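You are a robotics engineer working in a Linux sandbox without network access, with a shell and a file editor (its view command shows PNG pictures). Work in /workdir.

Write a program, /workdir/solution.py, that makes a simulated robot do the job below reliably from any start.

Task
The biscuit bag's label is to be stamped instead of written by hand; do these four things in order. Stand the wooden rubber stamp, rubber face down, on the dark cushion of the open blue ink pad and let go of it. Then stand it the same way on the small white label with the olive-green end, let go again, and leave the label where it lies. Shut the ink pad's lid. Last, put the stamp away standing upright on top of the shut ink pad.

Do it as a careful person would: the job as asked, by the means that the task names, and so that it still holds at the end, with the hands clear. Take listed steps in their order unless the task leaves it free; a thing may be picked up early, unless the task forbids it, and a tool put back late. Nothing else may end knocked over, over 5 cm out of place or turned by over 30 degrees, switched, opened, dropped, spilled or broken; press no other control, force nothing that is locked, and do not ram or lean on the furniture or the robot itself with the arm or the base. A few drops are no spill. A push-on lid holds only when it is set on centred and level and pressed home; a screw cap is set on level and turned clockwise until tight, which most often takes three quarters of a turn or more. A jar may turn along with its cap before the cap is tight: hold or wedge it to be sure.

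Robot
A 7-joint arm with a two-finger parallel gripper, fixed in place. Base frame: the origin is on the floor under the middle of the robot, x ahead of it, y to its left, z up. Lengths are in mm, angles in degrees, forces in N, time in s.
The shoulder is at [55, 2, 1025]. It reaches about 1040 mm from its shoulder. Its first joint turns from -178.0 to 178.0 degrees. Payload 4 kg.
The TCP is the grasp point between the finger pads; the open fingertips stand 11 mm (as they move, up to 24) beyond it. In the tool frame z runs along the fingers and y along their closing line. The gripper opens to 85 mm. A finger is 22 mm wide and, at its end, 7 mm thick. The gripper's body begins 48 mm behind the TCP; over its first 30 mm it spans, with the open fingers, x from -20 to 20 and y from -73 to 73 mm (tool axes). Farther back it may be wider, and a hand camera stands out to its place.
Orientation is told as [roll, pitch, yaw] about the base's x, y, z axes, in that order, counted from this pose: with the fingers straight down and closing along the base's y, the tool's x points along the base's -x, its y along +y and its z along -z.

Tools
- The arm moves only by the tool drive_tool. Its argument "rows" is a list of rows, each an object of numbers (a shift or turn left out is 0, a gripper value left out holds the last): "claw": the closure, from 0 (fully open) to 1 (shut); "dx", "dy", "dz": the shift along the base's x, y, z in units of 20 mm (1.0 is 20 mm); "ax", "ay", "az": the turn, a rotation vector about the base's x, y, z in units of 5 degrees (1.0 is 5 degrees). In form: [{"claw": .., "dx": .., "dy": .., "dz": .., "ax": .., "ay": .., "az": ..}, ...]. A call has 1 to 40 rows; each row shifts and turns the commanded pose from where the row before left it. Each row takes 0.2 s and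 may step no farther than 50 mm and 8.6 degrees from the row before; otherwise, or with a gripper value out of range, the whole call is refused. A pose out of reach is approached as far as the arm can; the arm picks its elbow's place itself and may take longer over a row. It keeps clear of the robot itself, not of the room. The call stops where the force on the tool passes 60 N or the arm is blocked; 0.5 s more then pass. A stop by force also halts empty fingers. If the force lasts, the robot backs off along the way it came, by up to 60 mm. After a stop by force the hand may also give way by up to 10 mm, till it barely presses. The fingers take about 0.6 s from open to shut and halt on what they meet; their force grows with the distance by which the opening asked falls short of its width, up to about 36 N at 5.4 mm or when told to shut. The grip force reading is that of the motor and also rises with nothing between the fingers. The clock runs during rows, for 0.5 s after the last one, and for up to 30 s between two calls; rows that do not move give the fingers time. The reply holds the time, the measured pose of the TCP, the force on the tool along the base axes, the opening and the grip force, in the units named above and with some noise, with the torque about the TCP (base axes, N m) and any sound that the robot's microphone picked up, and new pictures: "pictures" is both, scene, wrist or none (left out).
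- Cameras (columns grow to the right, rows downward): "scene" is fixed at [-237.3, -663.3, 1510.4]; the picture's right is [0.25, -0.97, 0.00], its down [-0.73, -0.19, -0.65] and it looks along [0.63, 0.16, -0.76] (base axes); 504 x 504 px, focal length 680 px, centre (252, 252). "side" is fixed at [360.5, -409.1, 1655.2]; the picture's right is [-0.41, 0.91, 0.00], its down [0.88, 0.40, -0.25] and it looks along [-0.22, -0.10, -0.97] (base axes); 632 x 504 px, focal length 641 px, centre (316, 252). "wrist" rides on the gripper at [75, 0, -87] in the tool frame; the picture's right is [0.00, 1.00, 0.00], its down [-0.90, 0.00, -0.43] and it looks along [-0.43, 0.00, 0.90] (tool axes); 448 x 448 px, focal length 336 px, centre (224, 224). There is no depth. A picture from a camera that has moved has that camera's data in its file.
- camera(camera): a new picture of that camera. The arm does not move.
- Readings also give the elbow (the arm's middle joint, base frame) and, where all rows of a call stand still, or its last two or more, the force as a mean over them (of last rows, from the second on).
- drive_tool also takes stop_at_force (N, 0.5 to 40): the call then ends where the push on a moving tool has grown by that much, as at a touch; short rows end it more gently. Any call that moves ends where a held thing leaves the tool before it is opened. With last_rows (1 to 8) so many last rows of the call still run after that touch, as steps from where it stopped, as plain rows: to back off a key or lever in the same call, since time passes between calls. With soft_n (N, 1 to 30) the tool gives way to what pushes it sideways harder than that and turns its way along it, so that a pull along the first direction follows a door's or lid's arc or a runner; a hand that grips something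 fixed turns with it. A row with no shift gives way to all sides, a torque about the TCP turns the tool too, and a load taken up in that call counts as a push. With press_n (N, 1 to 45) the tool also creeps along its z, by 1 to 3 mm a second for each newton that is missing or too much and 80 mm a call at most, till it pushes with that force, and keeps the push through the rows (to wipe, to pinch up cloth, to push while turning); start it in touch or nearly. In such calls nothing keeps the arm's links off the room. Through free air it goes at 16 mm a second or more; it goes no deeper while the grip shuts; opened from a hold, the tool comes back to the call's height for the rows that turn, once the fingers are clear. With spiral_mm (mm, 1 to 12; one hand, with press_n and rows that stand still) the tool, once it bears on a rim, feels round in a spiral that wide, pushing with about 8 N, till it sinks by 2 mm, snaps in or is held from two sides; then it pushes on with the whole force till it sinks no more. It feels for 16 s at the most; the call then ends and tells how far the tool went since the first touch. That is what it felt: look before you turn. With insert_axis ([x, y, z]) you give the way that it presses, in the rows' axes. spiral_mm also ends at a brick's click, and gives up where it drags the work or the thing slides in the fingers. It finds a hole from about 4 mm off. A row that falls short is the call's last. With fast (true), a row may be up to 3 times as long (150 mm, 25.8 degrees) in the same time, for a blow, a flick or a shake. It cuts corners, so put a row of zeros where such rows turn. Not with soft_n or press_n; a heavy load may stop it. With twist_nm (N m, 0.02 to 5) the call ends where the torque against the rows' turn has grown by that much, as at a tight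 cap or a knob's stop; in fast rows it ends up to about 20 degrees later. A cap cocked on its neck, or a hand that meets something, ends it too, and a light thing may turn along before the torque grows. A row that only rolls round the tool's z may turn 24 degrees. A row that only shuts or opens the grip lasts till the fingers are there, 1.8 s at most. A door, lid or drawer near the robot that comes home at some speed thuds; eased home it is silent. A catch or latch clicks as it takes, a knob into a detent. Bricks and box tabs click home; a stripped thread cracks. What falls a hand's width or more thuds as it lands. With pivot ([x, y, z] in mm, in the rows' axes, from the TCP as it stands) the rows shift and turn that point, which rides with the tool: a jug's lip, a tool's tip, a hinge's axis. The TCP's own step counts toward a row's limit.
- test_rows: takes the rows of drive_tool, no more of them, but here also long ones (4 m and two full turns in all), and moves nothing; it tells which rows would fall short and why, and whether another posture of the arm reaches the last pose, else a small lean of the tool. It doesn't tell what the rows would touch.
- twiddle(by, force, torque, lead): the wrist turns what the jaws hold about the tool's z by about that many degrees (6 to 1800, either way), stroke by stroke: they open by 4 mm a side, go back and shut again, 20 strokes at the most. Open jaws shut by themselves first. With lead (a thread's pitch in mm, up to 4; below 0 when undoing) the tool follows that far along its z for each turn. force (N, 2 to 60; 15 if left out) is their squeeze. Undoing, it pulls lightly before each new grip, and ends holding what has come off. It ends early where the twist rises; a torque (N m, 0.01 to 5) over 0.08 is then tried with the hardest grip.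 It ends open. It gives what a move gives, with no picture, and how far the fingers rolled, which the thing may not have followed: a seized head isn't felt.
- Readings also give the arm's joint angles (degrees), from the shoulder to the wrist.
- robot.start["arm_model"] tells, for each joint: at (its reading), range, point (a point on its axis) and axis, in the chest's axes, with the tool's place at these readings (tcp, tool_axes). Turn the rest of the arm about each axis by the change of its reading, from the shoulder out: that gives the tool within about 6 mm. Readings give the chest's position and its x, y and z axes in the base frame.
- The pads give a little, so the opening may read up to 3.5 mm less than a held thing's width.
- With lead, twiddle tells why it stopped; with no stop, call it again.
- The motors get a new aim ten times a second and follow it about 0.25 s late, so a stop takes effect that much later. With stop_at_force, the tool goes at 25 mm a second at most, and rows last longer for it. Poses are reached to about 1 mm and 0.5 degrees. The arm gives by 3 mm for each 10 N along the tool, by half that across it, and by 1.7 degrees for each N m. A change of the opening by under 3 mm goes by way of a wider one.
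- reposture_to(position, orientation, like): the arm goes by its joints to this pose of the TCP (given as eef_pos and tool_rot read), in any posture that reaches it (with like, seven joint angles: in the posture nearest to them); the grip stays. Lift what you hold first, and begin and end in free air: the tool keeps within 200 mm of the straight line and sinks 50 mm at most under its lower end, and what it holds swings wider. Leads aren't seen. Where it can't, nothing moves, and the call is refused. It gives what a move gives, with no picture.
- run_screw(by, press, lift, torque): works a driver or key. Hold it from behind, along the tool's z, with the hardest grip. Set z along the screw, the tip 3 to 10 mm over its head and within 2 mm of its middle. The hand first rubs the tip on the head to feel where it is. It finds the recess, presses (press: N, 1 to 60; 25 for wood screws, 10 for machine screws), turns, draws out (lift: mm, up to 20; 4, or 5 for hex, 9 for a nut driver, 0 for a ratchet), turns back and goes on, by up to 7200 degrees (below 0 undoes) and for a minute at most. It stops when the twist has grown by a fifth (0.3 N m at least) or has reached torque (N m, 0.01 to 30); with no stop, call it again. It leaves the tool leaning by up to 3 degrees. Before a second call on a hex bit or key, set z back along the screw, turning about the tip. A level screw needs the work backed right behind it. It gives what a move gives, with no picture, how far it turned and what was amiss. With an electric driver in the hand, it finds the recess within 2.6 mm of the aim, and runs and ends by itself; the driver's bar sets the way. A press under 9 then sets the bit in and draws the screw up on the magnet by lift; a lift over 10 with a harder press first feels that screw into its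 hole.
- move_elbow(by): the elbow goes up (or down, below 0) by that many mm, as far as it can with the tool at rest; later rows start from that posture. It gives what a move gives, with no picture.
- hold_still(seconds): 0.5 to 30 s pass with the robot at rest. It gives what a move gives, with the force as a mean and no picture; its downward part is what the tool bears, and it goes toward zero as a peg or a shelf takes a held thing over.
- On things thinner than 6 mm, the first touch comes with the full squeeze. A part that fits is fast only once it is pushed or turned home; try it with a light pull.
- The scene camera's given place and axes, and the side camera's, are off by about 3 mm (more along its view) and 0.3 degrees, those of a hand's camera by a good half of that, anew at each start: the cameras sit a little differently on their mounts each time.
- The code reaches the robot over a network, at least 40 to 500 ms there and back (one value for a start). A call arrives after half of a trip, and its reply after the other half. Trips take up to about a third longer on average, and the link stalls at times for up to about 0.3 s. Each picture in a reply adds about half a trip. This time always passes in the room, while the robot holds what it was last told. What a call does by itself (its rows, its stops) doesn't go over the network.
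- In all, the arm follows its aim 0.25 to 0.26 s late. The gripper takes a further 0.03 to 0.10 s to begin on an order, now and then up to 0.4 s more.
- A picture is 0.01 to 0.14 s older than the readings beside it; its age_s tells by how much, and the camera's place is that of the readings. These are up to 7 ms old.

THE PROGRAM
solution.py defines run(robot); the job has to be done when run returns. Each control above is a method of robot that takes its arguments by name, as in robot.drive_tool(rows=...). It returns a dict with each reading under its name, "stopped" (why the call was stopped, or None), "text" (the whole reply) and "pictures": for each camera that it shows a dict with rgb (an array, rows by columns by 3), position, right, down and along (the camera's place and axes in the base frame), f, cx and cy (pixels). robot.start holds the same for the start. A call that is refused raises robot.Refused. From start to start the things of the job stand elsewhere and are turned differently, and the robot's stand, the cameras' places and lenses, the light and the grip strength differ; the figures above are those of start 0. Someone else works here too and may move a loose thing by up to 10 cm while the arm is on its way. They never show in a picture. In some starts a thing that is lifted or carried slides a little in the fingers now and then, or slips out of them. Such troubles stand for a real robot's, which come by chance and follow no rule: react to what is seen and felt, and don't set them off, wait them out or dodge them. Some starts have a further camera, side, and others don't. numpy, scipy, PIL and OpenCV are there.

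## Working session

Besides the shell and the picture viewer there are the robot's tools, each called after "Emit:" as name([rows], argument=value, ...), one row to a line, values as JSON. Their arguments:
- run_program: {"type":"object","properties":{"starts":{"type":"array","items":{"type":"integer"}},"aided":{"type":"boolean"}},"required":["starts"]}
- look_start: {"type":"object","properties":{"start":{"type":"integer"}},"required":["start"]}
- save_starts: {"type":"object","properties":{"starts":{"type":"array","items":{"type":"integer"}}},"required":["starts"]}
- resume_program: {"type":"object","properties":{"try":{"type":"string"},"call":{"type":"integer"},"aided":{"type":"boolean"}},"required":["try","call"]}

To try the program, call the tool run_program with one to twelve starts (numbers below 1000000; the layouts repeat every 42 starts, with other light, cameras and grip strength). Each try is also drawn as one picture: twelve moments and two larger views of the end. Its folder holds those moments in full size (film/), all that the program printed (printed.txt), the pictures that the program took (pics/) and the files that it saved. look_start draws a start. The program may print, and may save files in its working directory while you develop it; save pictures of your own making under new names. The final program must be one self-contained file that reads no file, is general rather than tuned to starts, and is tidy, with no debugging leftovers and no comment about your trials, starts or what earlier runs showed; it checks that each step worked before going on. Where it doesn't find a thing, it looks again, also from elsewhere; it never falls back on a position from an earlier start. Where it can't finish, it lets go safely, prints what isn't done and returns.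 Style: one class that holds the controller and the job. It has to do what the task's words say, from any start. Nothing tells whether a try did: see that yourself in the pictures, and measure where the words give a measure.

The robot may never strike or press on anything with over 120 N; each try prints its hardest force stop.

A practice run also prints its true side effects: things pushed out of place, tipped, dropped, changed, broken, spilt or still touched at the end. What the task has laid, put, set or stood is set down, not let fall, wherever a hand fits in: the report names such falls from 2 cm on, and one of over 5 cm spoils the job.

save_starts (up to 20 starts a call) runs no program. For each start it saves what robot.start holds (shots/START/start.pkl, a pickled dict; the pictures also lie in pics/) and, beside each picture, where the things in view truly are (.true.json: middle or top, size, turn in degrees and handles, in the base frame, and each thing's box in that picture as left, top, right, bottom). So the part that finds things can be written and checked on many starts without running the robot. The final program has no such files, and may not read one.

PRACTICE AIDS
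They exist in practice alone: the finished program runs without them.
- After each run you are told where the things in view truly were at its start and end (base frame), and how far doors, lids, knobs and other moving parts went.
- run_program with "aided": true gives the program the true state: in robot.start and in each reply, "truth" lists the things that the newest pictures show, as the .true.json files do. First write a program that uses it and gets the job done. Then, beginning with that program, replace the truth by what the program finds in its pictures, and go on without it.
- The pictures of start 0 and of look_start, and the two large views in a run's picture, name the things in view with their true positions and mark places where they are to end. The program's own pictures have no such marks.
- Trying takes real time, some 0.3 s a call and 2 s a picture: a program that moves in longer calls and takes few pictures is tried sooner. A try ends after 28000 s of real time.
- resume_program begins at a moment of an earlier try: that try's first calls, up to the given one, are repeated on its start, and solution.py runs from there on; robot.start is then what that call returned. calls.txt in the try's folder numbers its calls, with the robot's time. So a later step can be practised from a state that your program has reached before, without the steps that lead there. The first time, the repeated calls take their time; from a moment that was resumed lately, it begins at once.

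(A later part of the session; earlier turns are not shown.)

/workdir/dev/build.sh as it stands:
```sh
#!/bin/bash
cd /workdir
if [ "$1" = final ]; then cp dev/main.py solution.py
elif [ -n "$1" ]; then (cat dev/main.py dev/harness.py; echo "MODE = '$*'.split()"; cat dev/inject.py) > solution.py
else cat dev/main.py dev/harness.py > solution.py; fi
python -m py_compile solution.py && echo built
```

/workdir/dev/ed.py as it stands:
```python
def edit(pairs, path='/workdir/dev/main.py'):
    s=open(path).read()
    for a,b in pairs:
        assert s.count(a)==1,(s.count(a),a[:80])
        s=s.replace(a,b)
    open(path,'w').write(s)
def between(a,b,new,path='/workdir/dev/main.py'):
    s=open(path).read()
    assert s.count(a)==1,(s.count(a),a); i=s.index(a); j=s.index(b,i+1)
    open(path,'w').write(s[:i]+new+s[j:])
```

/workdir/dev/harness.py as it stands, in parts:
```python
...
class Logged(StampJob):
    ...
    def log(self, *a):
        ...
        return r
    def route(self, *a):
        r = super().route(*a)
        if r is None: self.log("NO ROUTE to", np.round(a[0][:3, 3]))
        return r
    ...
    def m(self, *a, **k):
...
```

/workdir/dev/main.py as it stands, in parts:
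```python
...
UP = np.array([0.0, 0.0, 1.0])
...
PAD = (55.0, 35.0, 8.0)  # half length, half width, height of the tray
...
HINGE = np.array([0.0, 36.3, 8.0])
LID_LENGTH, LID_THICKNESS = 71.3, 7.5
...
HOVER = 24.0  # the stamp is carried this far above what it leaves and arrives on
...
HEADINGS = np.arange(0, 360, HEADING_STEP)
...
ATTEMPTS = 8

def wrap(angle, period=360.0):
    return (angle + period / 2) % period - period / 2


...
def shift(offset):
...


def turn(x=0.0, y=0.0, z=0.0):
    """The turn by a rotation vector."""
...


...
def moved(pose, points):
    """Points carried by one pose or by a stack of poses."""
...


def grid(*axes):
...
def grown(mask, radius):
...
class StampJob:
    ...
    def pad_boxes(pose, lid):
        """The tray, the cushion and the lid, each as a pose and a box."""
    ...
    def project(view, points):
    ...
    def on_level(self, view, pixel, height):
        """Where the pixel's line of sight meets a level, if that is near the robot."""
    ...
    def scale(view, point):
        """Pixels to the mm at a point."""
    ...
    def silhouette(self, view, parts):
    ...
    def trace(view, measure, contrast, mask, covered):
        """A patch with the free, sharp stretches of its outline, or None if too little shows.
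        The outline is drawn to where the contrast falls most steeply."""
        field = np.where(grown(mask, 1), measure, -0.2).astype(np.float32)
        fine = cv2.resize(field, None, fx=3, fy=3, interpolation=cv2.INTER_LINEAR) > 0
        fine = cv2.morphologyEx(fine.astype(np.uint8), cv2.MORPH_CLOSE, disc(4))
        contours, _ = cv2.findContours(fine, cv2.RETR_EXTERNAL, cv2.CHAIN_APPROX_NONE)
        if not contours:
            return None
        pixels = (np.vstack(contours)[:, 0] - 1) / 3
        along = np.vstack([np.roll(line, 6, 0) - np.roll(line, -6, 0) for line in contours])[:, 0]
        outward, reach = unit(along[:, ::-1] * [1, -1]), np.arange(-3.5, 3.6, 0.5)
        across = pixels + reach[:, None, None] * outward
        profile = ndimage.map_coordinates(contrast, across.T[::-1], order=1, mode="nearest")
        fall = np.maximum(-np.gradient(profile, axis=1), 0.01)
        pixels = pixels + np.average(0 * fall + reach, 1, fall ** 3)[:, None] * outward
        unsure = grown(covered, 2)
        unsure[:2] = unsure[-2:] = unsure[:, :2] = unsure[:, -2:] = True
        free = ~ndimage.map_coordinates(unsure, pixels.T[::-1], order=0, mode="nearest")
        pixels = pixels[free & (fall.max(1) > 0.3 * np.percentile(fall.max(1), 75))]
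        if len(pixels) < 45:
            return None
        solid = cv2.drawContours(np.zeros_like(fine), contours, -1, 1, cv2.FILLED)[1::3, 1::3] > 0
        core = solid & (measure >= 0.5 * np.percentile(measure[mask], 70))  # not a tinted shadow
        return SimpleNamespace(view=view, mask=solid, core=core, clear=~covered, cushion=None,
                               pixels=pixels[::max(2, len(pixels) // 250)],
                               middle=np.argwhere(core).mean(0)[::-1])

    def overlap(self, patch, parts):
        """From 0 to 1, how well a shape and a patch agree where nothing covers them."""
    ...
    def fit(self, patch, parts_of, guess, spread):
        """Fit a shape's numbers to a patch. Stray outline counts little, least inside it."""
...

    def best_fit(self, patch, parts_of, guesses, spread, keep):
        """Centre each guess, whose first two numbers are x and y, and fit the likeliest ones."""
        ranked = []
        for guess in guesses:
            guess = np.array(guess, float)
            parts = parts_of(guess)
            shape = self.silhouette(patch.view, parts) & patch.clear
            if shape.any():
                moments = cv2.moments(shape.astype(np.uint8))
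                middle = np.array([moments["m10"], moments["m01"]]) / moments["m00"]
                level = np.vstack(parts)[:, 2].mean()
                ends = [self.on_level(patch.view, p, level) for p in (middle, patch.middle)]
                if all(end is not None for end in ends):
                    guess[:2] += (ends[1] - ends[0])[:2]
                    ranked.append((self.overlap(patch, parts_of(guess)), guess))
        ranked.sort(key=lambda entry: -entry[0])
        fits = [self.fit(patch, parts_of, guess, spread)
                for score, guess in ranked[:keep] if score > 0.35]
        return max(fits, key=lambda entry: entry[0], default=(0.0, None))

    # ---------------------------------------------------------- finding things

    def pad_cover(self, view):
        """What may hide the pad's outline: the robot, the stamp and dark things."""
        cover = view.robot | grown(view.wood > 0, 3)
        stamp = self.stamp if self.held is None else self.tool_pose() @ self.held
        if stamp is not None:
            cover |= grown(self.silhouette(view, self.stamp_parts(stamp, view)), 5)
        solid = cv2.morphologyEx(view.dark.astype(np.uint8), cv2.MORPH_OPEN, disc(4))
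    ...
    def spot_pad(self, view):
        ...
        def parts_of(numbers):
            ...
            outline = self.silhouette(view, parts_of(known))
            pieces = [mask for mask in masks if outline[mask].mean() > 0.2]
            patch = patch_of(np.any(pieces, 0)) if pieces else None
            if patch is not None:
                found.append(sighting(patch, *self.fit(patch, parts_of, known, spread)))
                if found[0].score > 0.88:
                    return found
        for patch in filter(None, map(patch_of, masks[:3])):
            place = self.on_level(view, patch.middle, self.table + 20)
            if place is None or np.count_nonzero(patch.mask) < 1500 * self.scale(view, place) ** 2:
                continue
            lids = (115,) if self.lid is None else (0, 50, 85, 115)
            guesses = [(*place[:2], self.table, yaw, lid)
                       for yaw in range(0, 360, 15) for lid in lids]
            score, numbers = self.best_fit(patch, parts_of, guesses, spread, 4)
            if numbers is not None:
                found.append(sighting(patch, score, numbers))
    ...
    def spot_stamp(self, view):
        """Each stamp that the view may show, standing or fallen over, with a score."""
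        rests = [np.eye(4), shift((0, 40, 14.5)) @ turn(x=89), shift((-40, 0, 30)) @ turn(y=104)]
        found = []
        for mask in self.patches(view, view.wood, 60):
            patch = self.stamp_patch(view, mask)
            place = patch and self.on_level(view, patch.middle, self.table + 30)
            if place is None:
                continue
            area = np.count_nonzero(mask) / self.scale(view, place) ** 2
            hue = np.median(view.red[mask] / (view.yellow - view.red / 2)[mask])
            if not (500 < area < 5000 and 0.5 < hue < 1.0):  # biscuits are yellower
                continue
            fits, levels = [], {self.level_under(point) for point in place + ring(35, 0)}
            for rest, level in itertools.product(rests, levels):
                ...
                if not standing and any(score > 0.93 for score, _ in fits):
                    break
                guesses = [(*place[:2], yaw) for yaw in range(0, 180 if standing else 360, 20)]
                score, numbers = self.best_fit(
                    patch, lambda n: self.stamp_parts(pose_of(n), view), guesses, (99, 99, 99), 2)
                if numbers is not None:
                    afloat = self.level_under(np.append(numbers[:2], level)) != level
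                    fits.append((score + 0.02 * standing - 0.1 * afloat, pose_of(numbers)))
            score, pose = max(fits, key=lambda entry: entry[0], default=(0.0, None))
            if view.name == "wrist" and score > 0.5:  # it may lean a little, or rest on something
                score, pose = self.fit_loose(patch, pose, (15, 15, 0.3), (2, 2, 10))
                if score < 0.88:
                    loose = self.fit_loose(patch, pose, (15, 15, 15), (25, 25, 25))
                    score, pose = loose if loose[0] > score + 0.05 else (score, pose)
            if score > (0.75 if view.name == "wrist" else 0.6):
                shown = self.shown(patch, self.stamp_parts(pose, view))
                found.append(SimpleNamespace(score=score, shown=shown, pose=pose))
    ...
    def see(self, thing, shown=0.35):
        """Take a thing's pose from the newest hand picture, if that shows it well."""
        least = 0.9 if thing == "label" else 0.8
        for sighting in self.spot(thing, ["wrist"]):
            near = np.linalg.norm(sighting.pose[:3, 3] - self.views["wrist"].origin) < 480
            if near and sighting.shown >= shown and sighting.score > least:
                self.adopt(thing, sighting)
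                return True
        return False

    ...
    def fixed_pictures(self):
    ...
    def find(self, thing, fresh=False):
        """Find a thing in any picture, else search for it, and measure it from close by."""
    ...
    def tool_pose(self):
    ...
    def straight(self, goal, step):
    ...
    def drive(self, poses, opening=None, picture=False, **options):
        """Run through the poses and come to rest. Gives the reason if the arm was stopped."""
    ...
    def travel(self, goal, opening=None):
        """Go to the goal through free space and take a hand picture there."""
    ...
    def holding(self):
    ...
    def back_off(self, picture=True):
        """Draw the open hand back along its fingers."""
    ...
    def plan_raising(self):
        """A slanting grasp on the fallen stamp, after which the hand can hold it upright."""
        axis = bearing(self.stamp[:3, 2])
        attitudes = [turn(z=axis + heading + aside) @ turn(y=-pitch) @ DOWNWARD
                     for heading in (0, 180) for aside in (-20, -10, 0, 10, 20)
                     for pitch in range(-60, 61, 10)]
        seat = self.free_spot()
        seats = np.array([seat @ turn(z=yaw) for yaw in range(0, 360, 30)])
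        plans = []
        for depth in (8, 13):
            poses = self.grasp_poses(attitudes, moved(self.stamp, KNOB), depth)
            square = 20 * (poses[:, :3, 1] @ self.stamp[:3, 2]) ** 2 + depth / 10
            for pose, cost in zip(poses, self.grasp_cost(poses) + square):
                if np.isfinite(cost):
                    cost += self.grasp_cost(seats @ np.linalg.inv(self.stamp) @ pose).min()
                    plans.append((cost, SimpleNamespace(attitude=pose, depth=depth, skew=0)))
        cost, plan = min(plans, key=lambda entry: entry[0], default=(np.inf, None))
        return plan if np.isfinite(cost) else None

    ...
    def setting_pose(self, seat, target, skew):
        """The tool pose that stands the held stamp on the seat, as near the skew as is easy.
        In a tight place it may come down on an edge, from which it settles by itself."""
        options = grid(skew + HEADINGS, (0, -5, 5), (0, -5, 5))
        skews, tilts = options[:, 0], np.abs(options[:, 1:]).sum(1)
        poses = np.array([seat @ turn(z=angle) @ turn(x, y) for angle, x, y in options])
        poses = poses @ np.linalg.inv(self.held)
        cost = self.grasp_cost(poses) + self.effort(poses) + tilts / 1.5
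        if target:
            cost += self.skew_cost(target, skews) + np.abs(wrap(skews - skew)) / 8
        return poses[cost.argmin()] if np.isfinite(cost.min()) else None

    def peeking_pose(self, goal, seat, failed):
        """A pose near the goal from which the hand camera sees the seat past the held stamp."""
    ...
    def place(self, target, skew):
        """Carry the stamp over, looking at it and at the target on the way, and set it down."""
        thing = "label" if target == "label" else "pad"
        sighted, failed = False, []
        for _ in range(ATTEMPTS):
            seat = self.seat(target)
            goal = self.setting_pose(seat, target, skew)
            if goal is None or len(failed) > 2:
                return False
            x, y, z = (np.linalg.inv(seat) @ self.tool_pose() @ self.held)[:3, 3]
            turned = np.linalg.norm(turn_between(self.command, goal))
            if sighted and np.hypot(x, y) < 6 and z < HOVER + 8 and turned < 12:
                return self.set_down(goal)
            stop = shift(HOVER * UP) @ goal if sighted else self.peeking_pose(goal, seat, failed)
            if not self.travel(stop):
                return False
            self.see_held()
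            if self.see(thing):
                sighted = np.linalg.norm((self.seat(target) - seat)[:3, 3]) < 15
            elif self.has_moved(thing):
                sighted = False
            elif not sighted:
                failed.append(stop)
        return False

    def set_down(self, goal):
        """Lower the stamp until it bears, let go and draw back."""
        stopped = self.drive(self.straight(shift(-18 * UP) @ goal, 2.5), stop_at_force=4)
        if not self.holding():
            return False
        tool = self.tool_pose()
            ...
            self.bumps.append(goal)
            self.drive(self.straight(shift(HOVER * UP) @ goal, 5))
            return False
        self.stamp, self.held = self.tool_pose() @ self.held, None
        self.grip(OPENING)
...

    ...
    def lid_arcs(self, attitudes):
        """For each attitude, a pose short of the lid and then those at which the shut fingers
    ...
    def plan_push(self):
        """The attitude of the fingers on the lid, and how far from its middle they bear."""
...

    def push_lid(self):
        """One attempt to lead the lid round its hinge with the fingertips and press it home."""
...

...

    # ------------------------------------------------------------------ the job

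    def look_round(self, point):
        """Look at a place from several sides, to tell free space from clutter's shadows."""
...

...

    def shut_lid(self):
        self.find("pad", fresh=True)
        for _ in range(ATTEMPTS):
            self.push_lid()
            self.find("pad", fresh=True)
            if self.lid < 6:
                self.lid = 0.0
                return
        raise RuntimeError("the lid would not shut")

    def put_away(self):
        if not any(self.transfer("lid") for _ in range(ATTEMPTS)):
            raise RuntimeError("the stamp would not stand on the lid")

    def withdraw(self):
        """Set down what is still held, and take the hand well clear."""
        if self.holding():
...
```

View /workdir/dev/a.png

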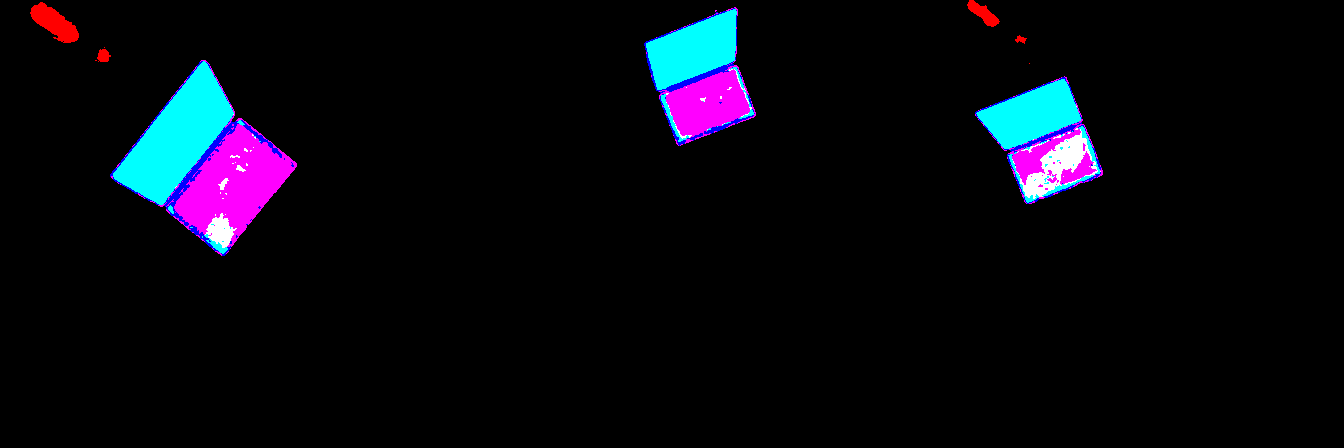

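```bash
cd /workdir/dev; python - <<'E'
from ed import *
edit([
("""                               pixels=pixels[::max(2, len(pixels) // 250)],
                               middle=np.argwhere(core).mean(0)[::-1])
""","""                               pixels=pixels[::max(2, len(pixels) // 250)],
                               middles=[np.argwhere(part).mean(0)[::-1] for part in (core, solid)])
"""),
("self.on_level(view, patch.middle, self.table + 20)","self.on_level(view, patch.middles[0], self.table + 20)"),
("self.on_level(view, patch.middle, self.table + 30)","self.on_level(view, patch.middles[0], self.table + 30)"),
("""        least = 0.9 if thing == "label" else 0.8
""","""        least = 0.9 if thing == "label" else 0.8 if self.table_measured else 0.92
"""),
("""        options = grid(skew + HEADINGS, (0, -5, 5), (0, -5, 5))
""","""        options = grid(skew + HEADINGS, (0, -5, 5), (0, -4))
"""),
("seat @ turn(z=angle) @ turn(x, y) for","seat @ turn(x, y) @ turn(z=angle) for"),
("""            if sighted and np.hypot(x, y) < 6 and z < HOVER + 8 and turned < 12:
                return self.set_down(goal)
            stop = shift(HOVER * UP) @ goal if sighted else self.peeking_pose(goal, seat, failed)
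            if not self.travel(stop):
                return False
""","""            stop = shift(HOVER * UP) @ goal if sighted else self.peeking_pose(goal, seat, failed)
            if sighted and np.hypot(x, y) < 6 and z < HOVER + 8 and turned < 12:
                if self.set_down(goal):
                    return True
            elif not self.travel(stop):
                return False
            if not self.holding():
                return False
"""),
("""            self.drive(self.straight(shift(HOVER * UP) @ goal, 5))
            return False
""","""            self.drive(self.straight(shift(HOVER * UP) @ goal, 5), picture=True)
            return False
"""),
])
between("    def best_fit(self","    # ---------------------------------------------------------- finding",'''    def best_fit(self, patch, parts_of, guesses, spread, keep):
        """Centre each guess, whose first two numbers are x and y, and fit the likeliest ones."""
        def centred(guess, middle):
            parts = parts_of(guess)
            shape = self.silhouette(patch.view, parts) & patch.clear
            moments = cv2.moments(shape.astype(np.uint8))
            own = np.array([moments["m10"], moments["m01"]]) / max(moments["m00"], 1)
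            level = np.vstack(parts)[:, 2].mean()
            start, end = (self.on_level(patch.view, pixel, level) for pixel in (own, middle))
            if not shape.any() or start is None or end is None:
                return 0.0, guess
            guess = np.r_[guess[:2] + (end - start)[:2], guess[2:]]
            return self.overlap(patch, parts_of(guess)), guess

        middles = patch.middles[:1 if np.linalg.norm(np.subtract(*patch.middles)) < 3 else 2]
        ranked = sorted((max((centred(np.array(guess, float), middle) for middle in middles),
                             key=score_of) for guess in guesses), key=score_of, reverse=True)
        fits = [self.fit(patch, parts_of, guess, spread)
                for score, guess in ranked[:keep] if score > 0.35]
        best = max(fits, key=score_of, default=(0.0, None))
        if 0.65 < best[0] < 0.94:
            best = max(best, self.fit(patch, parts_of, best[1], spread), key=score_of)
        return best

''')
edit([
("def wrap(angle, period=360.0):","def score_of(entry):\n    return entry[0]\n\n\ndef wrap(angle, period=360.0):"),
("score, pose = max(fits, key=lambda entry: entry[0], default=(0.0, None))","score, pose = max(fits, key=score_of, default=(0.0, None))"),
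("min(plans, key=lambda entry: entry[0], default","min(plans, key=score_of, default"),
])
between("    def push_lid(self","    # ------------------------------------------------------------------ the job",'''    def pad_gone(self, lid):
        """Whether a camera shows something else where the pad should lie, its lid at this angle."""
        lengthwise = range(-50, 51, 10)
        points = np.vstack([
            moved(self.pad, grid(lengthwise, range(-30, 31, 10), [PAD[2]])),
            moved(self.pad_boxes(self.pad, lid)[2][0],
                  grid(lengthwise, range(-50, 0, 10), [LID_THICKNESS / 2]))])
        for name in ["wrist", *self.fixed_pictures()]:
            view = self.views[name]
            slack = min(6 * self.scale(view, self.pad[:3, 3]), 20)
            other = ~grown(view.blue > 0, slack) & ~self.pad_cover(view)
            pixels = self.project(view, points).T[::-1]
            if ndimage.map_coordinates(other.astype(np.uint8), pixels, order=0).sum() > 12:
                return True
        return False

    def push_lid(self, wary):
        """One attempt to lead the lid round its hinge with the fingertips and press it home.
        If wary, it is broken off where the pad seems to have gone. Tells how it ended."""
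        def arc():
            return shift(aside * self.pad[:3, 0]) @ self.lid_arcs(attitude[None])[0][0]

        plan, before = self.plan_push(), self.pad
        if plan is None:
            self.look_round(moved(self.pad, 1.5 * HINGE))
            return "not begun"
        attitude, aside = plan
        if not self.travel(arc()[0], 0):
            return "not begun"
        if self.see("pad", shown=0.25) and np.abs(self.pad - before)[:3].max() > 10:
            return "not begun"
        poses = arc()
        press = [shift(-depth * UP) @ poses[-1] for depth in np.arange(1.5, 12, 1.5)]
        stages = [(self.straight(poses[1], 6), self.lid), (poses[2:7], self.lid - 12)]
        stages = stages if self.lid > 40 else stages[:1]
        outcome = None
        for path, lid in stages:
            if self.drive(path, picture=True, stop_at_force=8):
                outcome = "stopped short"
            elif wary and self.pad_gone(lid):
                outcome = "broken off"
            if outcome:
                break
        else:
            stopped = self.drive([*poses[7 if len(stages) > 1 else 2:], *press], stop_at_force=8)
            home = np.linalg.norm((self.tool_pose() - poses[-1])[:3, 3]) < 9
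            outcome = "pressed home" if stopped and home else "stopped short"
            self.drive(self.straight(shift(15 * UP) @ self.command, 8))
        self.back_off(picture=False)
        return outcome

''')
between("    def shut_lid(self","    def put_away(self",'''    def shut_lid(self):
        self.find("pad", fresh=True)
        wary = True
        for _ in range(ATTEMPTS):
            before, outcome = self.pad, self.push_lid(wary)
            if outcome == "pressed home":
                self.lid = 0.0
            self.find("pad", fresh=True)
            if self.lid < (15 if outcome == "pressed home" else 4):
                self.lid = 0.0
                return
            if outcome == "broken off":  # a false alarm is not heeded twice
                wary = np.abs(self.pad - before)[:3].max() > 12
        raise RuntimeError("the lid would not shut")

''')
edit([('''            if ndimage.map_coordinates(other.astype(np.uint8), pixels, order=0).sum() > 12:
''','''            if self.count_marked(other, pixels) > 12:
''')]) if 0 else None
E
grep -n "patch.middle\b" main.py
python - <<'E'
import re
s=open('/workdir/dev/harness.py').read()
s=s.replace("    def route(self, *a):","""    def pad_gone(self, lid):
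        r = super().pad_gone(lid); out = []
        lengthwise = range(-50, 51, 10)
        points = np.vstack([moved(self.pad, grid(lengthwise, range(-30, 31, 10), [PAD[2]])), moved(self.pad_boxes(self.pad, lid)[2][0], grid(lengthwise, range(-50, 0, 10), [LID_THICKNESS / 2]))])
        for name, view in self.views.items():
            slack = min(6 * self.scale(view, self.pad[:3, 3]), 20); clear = ~self.pad_cover(view)
            pixels = self.project(view, points).T[::-1]
            out.append((name, *(int(ndimage.map_coordinates(m.astype(np.uint8), pixels, order=0).sum()) for m in (clear & ~grown(view.blue > 0, slack), clear))))
        self.log("pad_gone", r, out); return r
    def route(self, *a):""")
open('/workdir/dev/harness.py','w').write(s)
E
cd ..; python dev/t14.py runs/021_start195 "(2,5,14)"; dev/build.sh
```

```text
2 [(np.float64(0.98), array([ 287., -582.,  749.]), 116)]
5 [(np.float64(0.99), array([ 286., -585.,  745.]), 117)]
14 [(np.float64(0.98), array([ 289., -585.,  746.]), 116)]
built
```

Emit:
run_program(starts=[195,279,33333], aided=true)

```text
start 195: the program ran to its end; ended at 191 s after 63 calls; force stops 0; side effects: none; picture: runs/022_start195/film.png
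truly, at the start (base frame, mm): rubber stamp middle [146.0, -538.0, 789.0], turned 123.0 degrees; ink pad middle [289.0, -581.0, 757.0], turned 171.0 degrees; sticky label middle [161.0, -793.0, 752.0], turned 172.0 degrees; ink pad lid middle [280.0, -638.0, 788.0], turned to 115.1 degrees (shut 0.0, open 180.0); blue marker pen middle [258.0, -727.0, 822.0], turned -102.0 degrees; mesh pen holder middle [219.0, -728.0, 796.0], turned -131.0 degrees; blue marker cap middle [247.0, -738.0, 768.0], turned -102.0 degrees
truly, at the end (base frame, mm): rubber stamp middle [286.0, -576.0, 805.0], turned -176.0 degrees; ink pad middle [289.0, -576.0, 757.0], turned 174.0 degrees; sticky label middle [158.0, -794.0, 752.0], turned 175.0 degrees; ink pad lid middle [289.0, -576.0, 765.0], turned to -0.0 degrees (shut 0.0, open 180.0); blue marker pen middle [258.0, -727.0, 822.0], turned -102.0 degrees; mesh pen holder middle [219.0, -728.0, 796.0], turned -131.0 degrees; blue marker cap middle [247.0, -738.0, 768.0], turned -102.0 degrees; backing paper middle [158.0, -794.0, 750.0], turned 175.0 degrees
truly, parts that move: ink pad lid turns from 0 (shut) to 180 (open) degrees: 115.1 at the start, -0 to 115.2 on the way, -0 at the end; kitchen scale tare button slides from 0 (shut) to 2 (open) mm: -0 at the start, -0 to -0 on the way, -0 at the end
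Done: find the ink pad, the label and the stamp.
Done: stand the stamp on the cushion.
Done: stand the stamp on the label.
Done: shut the lid.
Done: stand the stamp on the shut ink pad.

start 279: the program ran to its end; ended at 220 s after 65 calls; force stops 0; side effects: none; picture: runs/022_start279/film.png
truly, at the start (base frame, mm): rubber stamp middle [146.0, -538.0, 789.0], turned 123.0 degrees; ink pad middle [289.0, -581.0, 757.0], turned 171.0 degrees; sticky label middle [161.0, -793.0, 752.0], turned 172.0 degrees; ink pad lid middle [280.0, -638.0, 788.0], turned to 115.1 degrees (shut 0.0, open 180.0)
truly, at the end (base frame, mm): rubber stamp middle [288.0, -578.0, 805.0], turned 10.0 degrees; ink pad middle [289.0, -576.0, 757.0], turned 174.0 degrees; sticky label middle [162.0, -793.0, 752.0], turned 172.0 degrees; ink pad lid middle [289.0, -576.0, 765.0], turned to -0.0 degrees (shut 0.0, open 180.0); blue marker pen middle [258.0, -727.0, 822.0], turned -102.0 degrees; mesh pen holder middle [219.0, -728.0, 796.0], turned -131.0 degrees; blue marker cap middle [247.0, -738.0, 768.0], turned -102.0 degrees; backing paper middle [162.0, -793.0, 750.0], turned 172.0 degrees
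truly, parts that move: ink pad lid turns from 0 (shut) to 180 (open) degrees: 115.1 at the start, -0 to 115.2 on the way, -0 at the end; kitchen scale tare button slides from 0 (shut) to 2 (open) mm: -0 at the start, -0 to -0 on the way, -0 at the end
Done: find the ink pad, the label and the stamp.
Done: stand the stamp on the cushion.
Done: stand the stamp on the label.
Done: shut the lid.
Done: stand the stamp on the shut ink pad.

start 33333: the program ran to its end; ended at 203 s after 64 calls; force stops 0; side effects: none; picture: runs/022_start33333/film.png
truly, at the start (base frame, mm): rubber stamp middle [146.0, -538.0, 789.0], turned 123.0 degrees; ink pad middle [288.0, -581.0, 757.0], turned 171.0 degrees; sticky label middle [161.0, -793.0, 752.0], turned 172.0 degrees; ink pad lid middle [280.0, -638.0, 788.0], turned to 115.1 degrees (shut 0.0, open 180.0)
truly, at the end (base frame, mm): rubber stamp middle [289.0, -577.0, 805.0], turned -9.0 degrees; ink pad middle [289.0, -577.0, 757.0], turned 174.0 degrees; sticky label middle [161.0, -793.0, 752.0], turned 172.0 degrees; ink pad lid middle [289.0, -577.0, 765.0], turned to -0.0 degrees (shut 0.0, open 180.0); blue marker pen middle [257.0, -727.0, 822.0], turned -102.0 degrees; mesh pen holder middle [219.0, -728.0, 796.0], turned -131.0 degrees; blue marker cap middle [246.0, -739.0, 768.0], turned -102.0 degrees; backing paper middle [161.0, -793.0, 750.0], turned 172.0 degrees; kitchen scale tare button middle [659.0, -533.0, 769.0], slid to -0.0 (shut 0.0, open 2.0)
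truly, parts that move: ink pad lid turns from 0 (shut) to 180 (open) degrees: 115.1 at the start, -0 to 115.2 on the way, -0 at the end; kitchen scale tare button slides from 0 (shut) to 2 (open) mm: -0 at the start, -0 to -0 on the way, -0 at the end
Done: find the ink pad, the label and the stamp.
Done: stand the stamp on the cushion.
Done: stand the stamp on the label.
Done: shut the lid.
Done: stand the stamp on the shut ink pad.
```

```bash
cd /workdir; ls; ls runs | tail -20; wc -l dev/main.py solution.py; grep -n "pad_gone" runs/022_*/log.txt | head -40
```

```text
__pycache__
dev
pics
runs
shots
solution.py
start0
015_start47001
015_start5077
015_start777001
015_start9123
016_start153
016_start237
016_start69
017_start153
017_start237
017_start33333
018_start153
018_start195
018_start279
018_start33333
019_start279
020_start279
021_start195
022_start195
022_start279
022_start33333
  1385 dev/main.py
  1476 solution.py
  2861 total
runs/022_start195/log.txt:128: 139.3 p33   pad_gone False [('scene', 0, 132), ('wrist', 0, 0), ('side', 0, 131)]
runs/022_start195/log.txt:131: 142.7 p36   pad_gone False [('scene', 0, 129), ('wrist', 0, 30), ('side', 0, 128)]
runs/022_start279/log.txt:128: 146.1 p33   pad_gone False [('scene', 0, 0), ('wrist', 0, 0), ('side', 0, 128)]
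runs/022_start279/log.txt:131: 150.0 p36   pad_gone False [('scene', 0, 0), ('wrist', 0, 33), ('side', 0, 132)]
runs/022_start33333/log.txt:130: 141.8 p33   pad_gone False [('scene', 0, 132), ('wrist', 0, 1), ('side', 0, 114)]
runs/022_start33333/log.txt:133: 145.5 p36   pad_gone False [('scene', 0, 131), ('wrist', 0, 31), ('side', 0, 121)]
```

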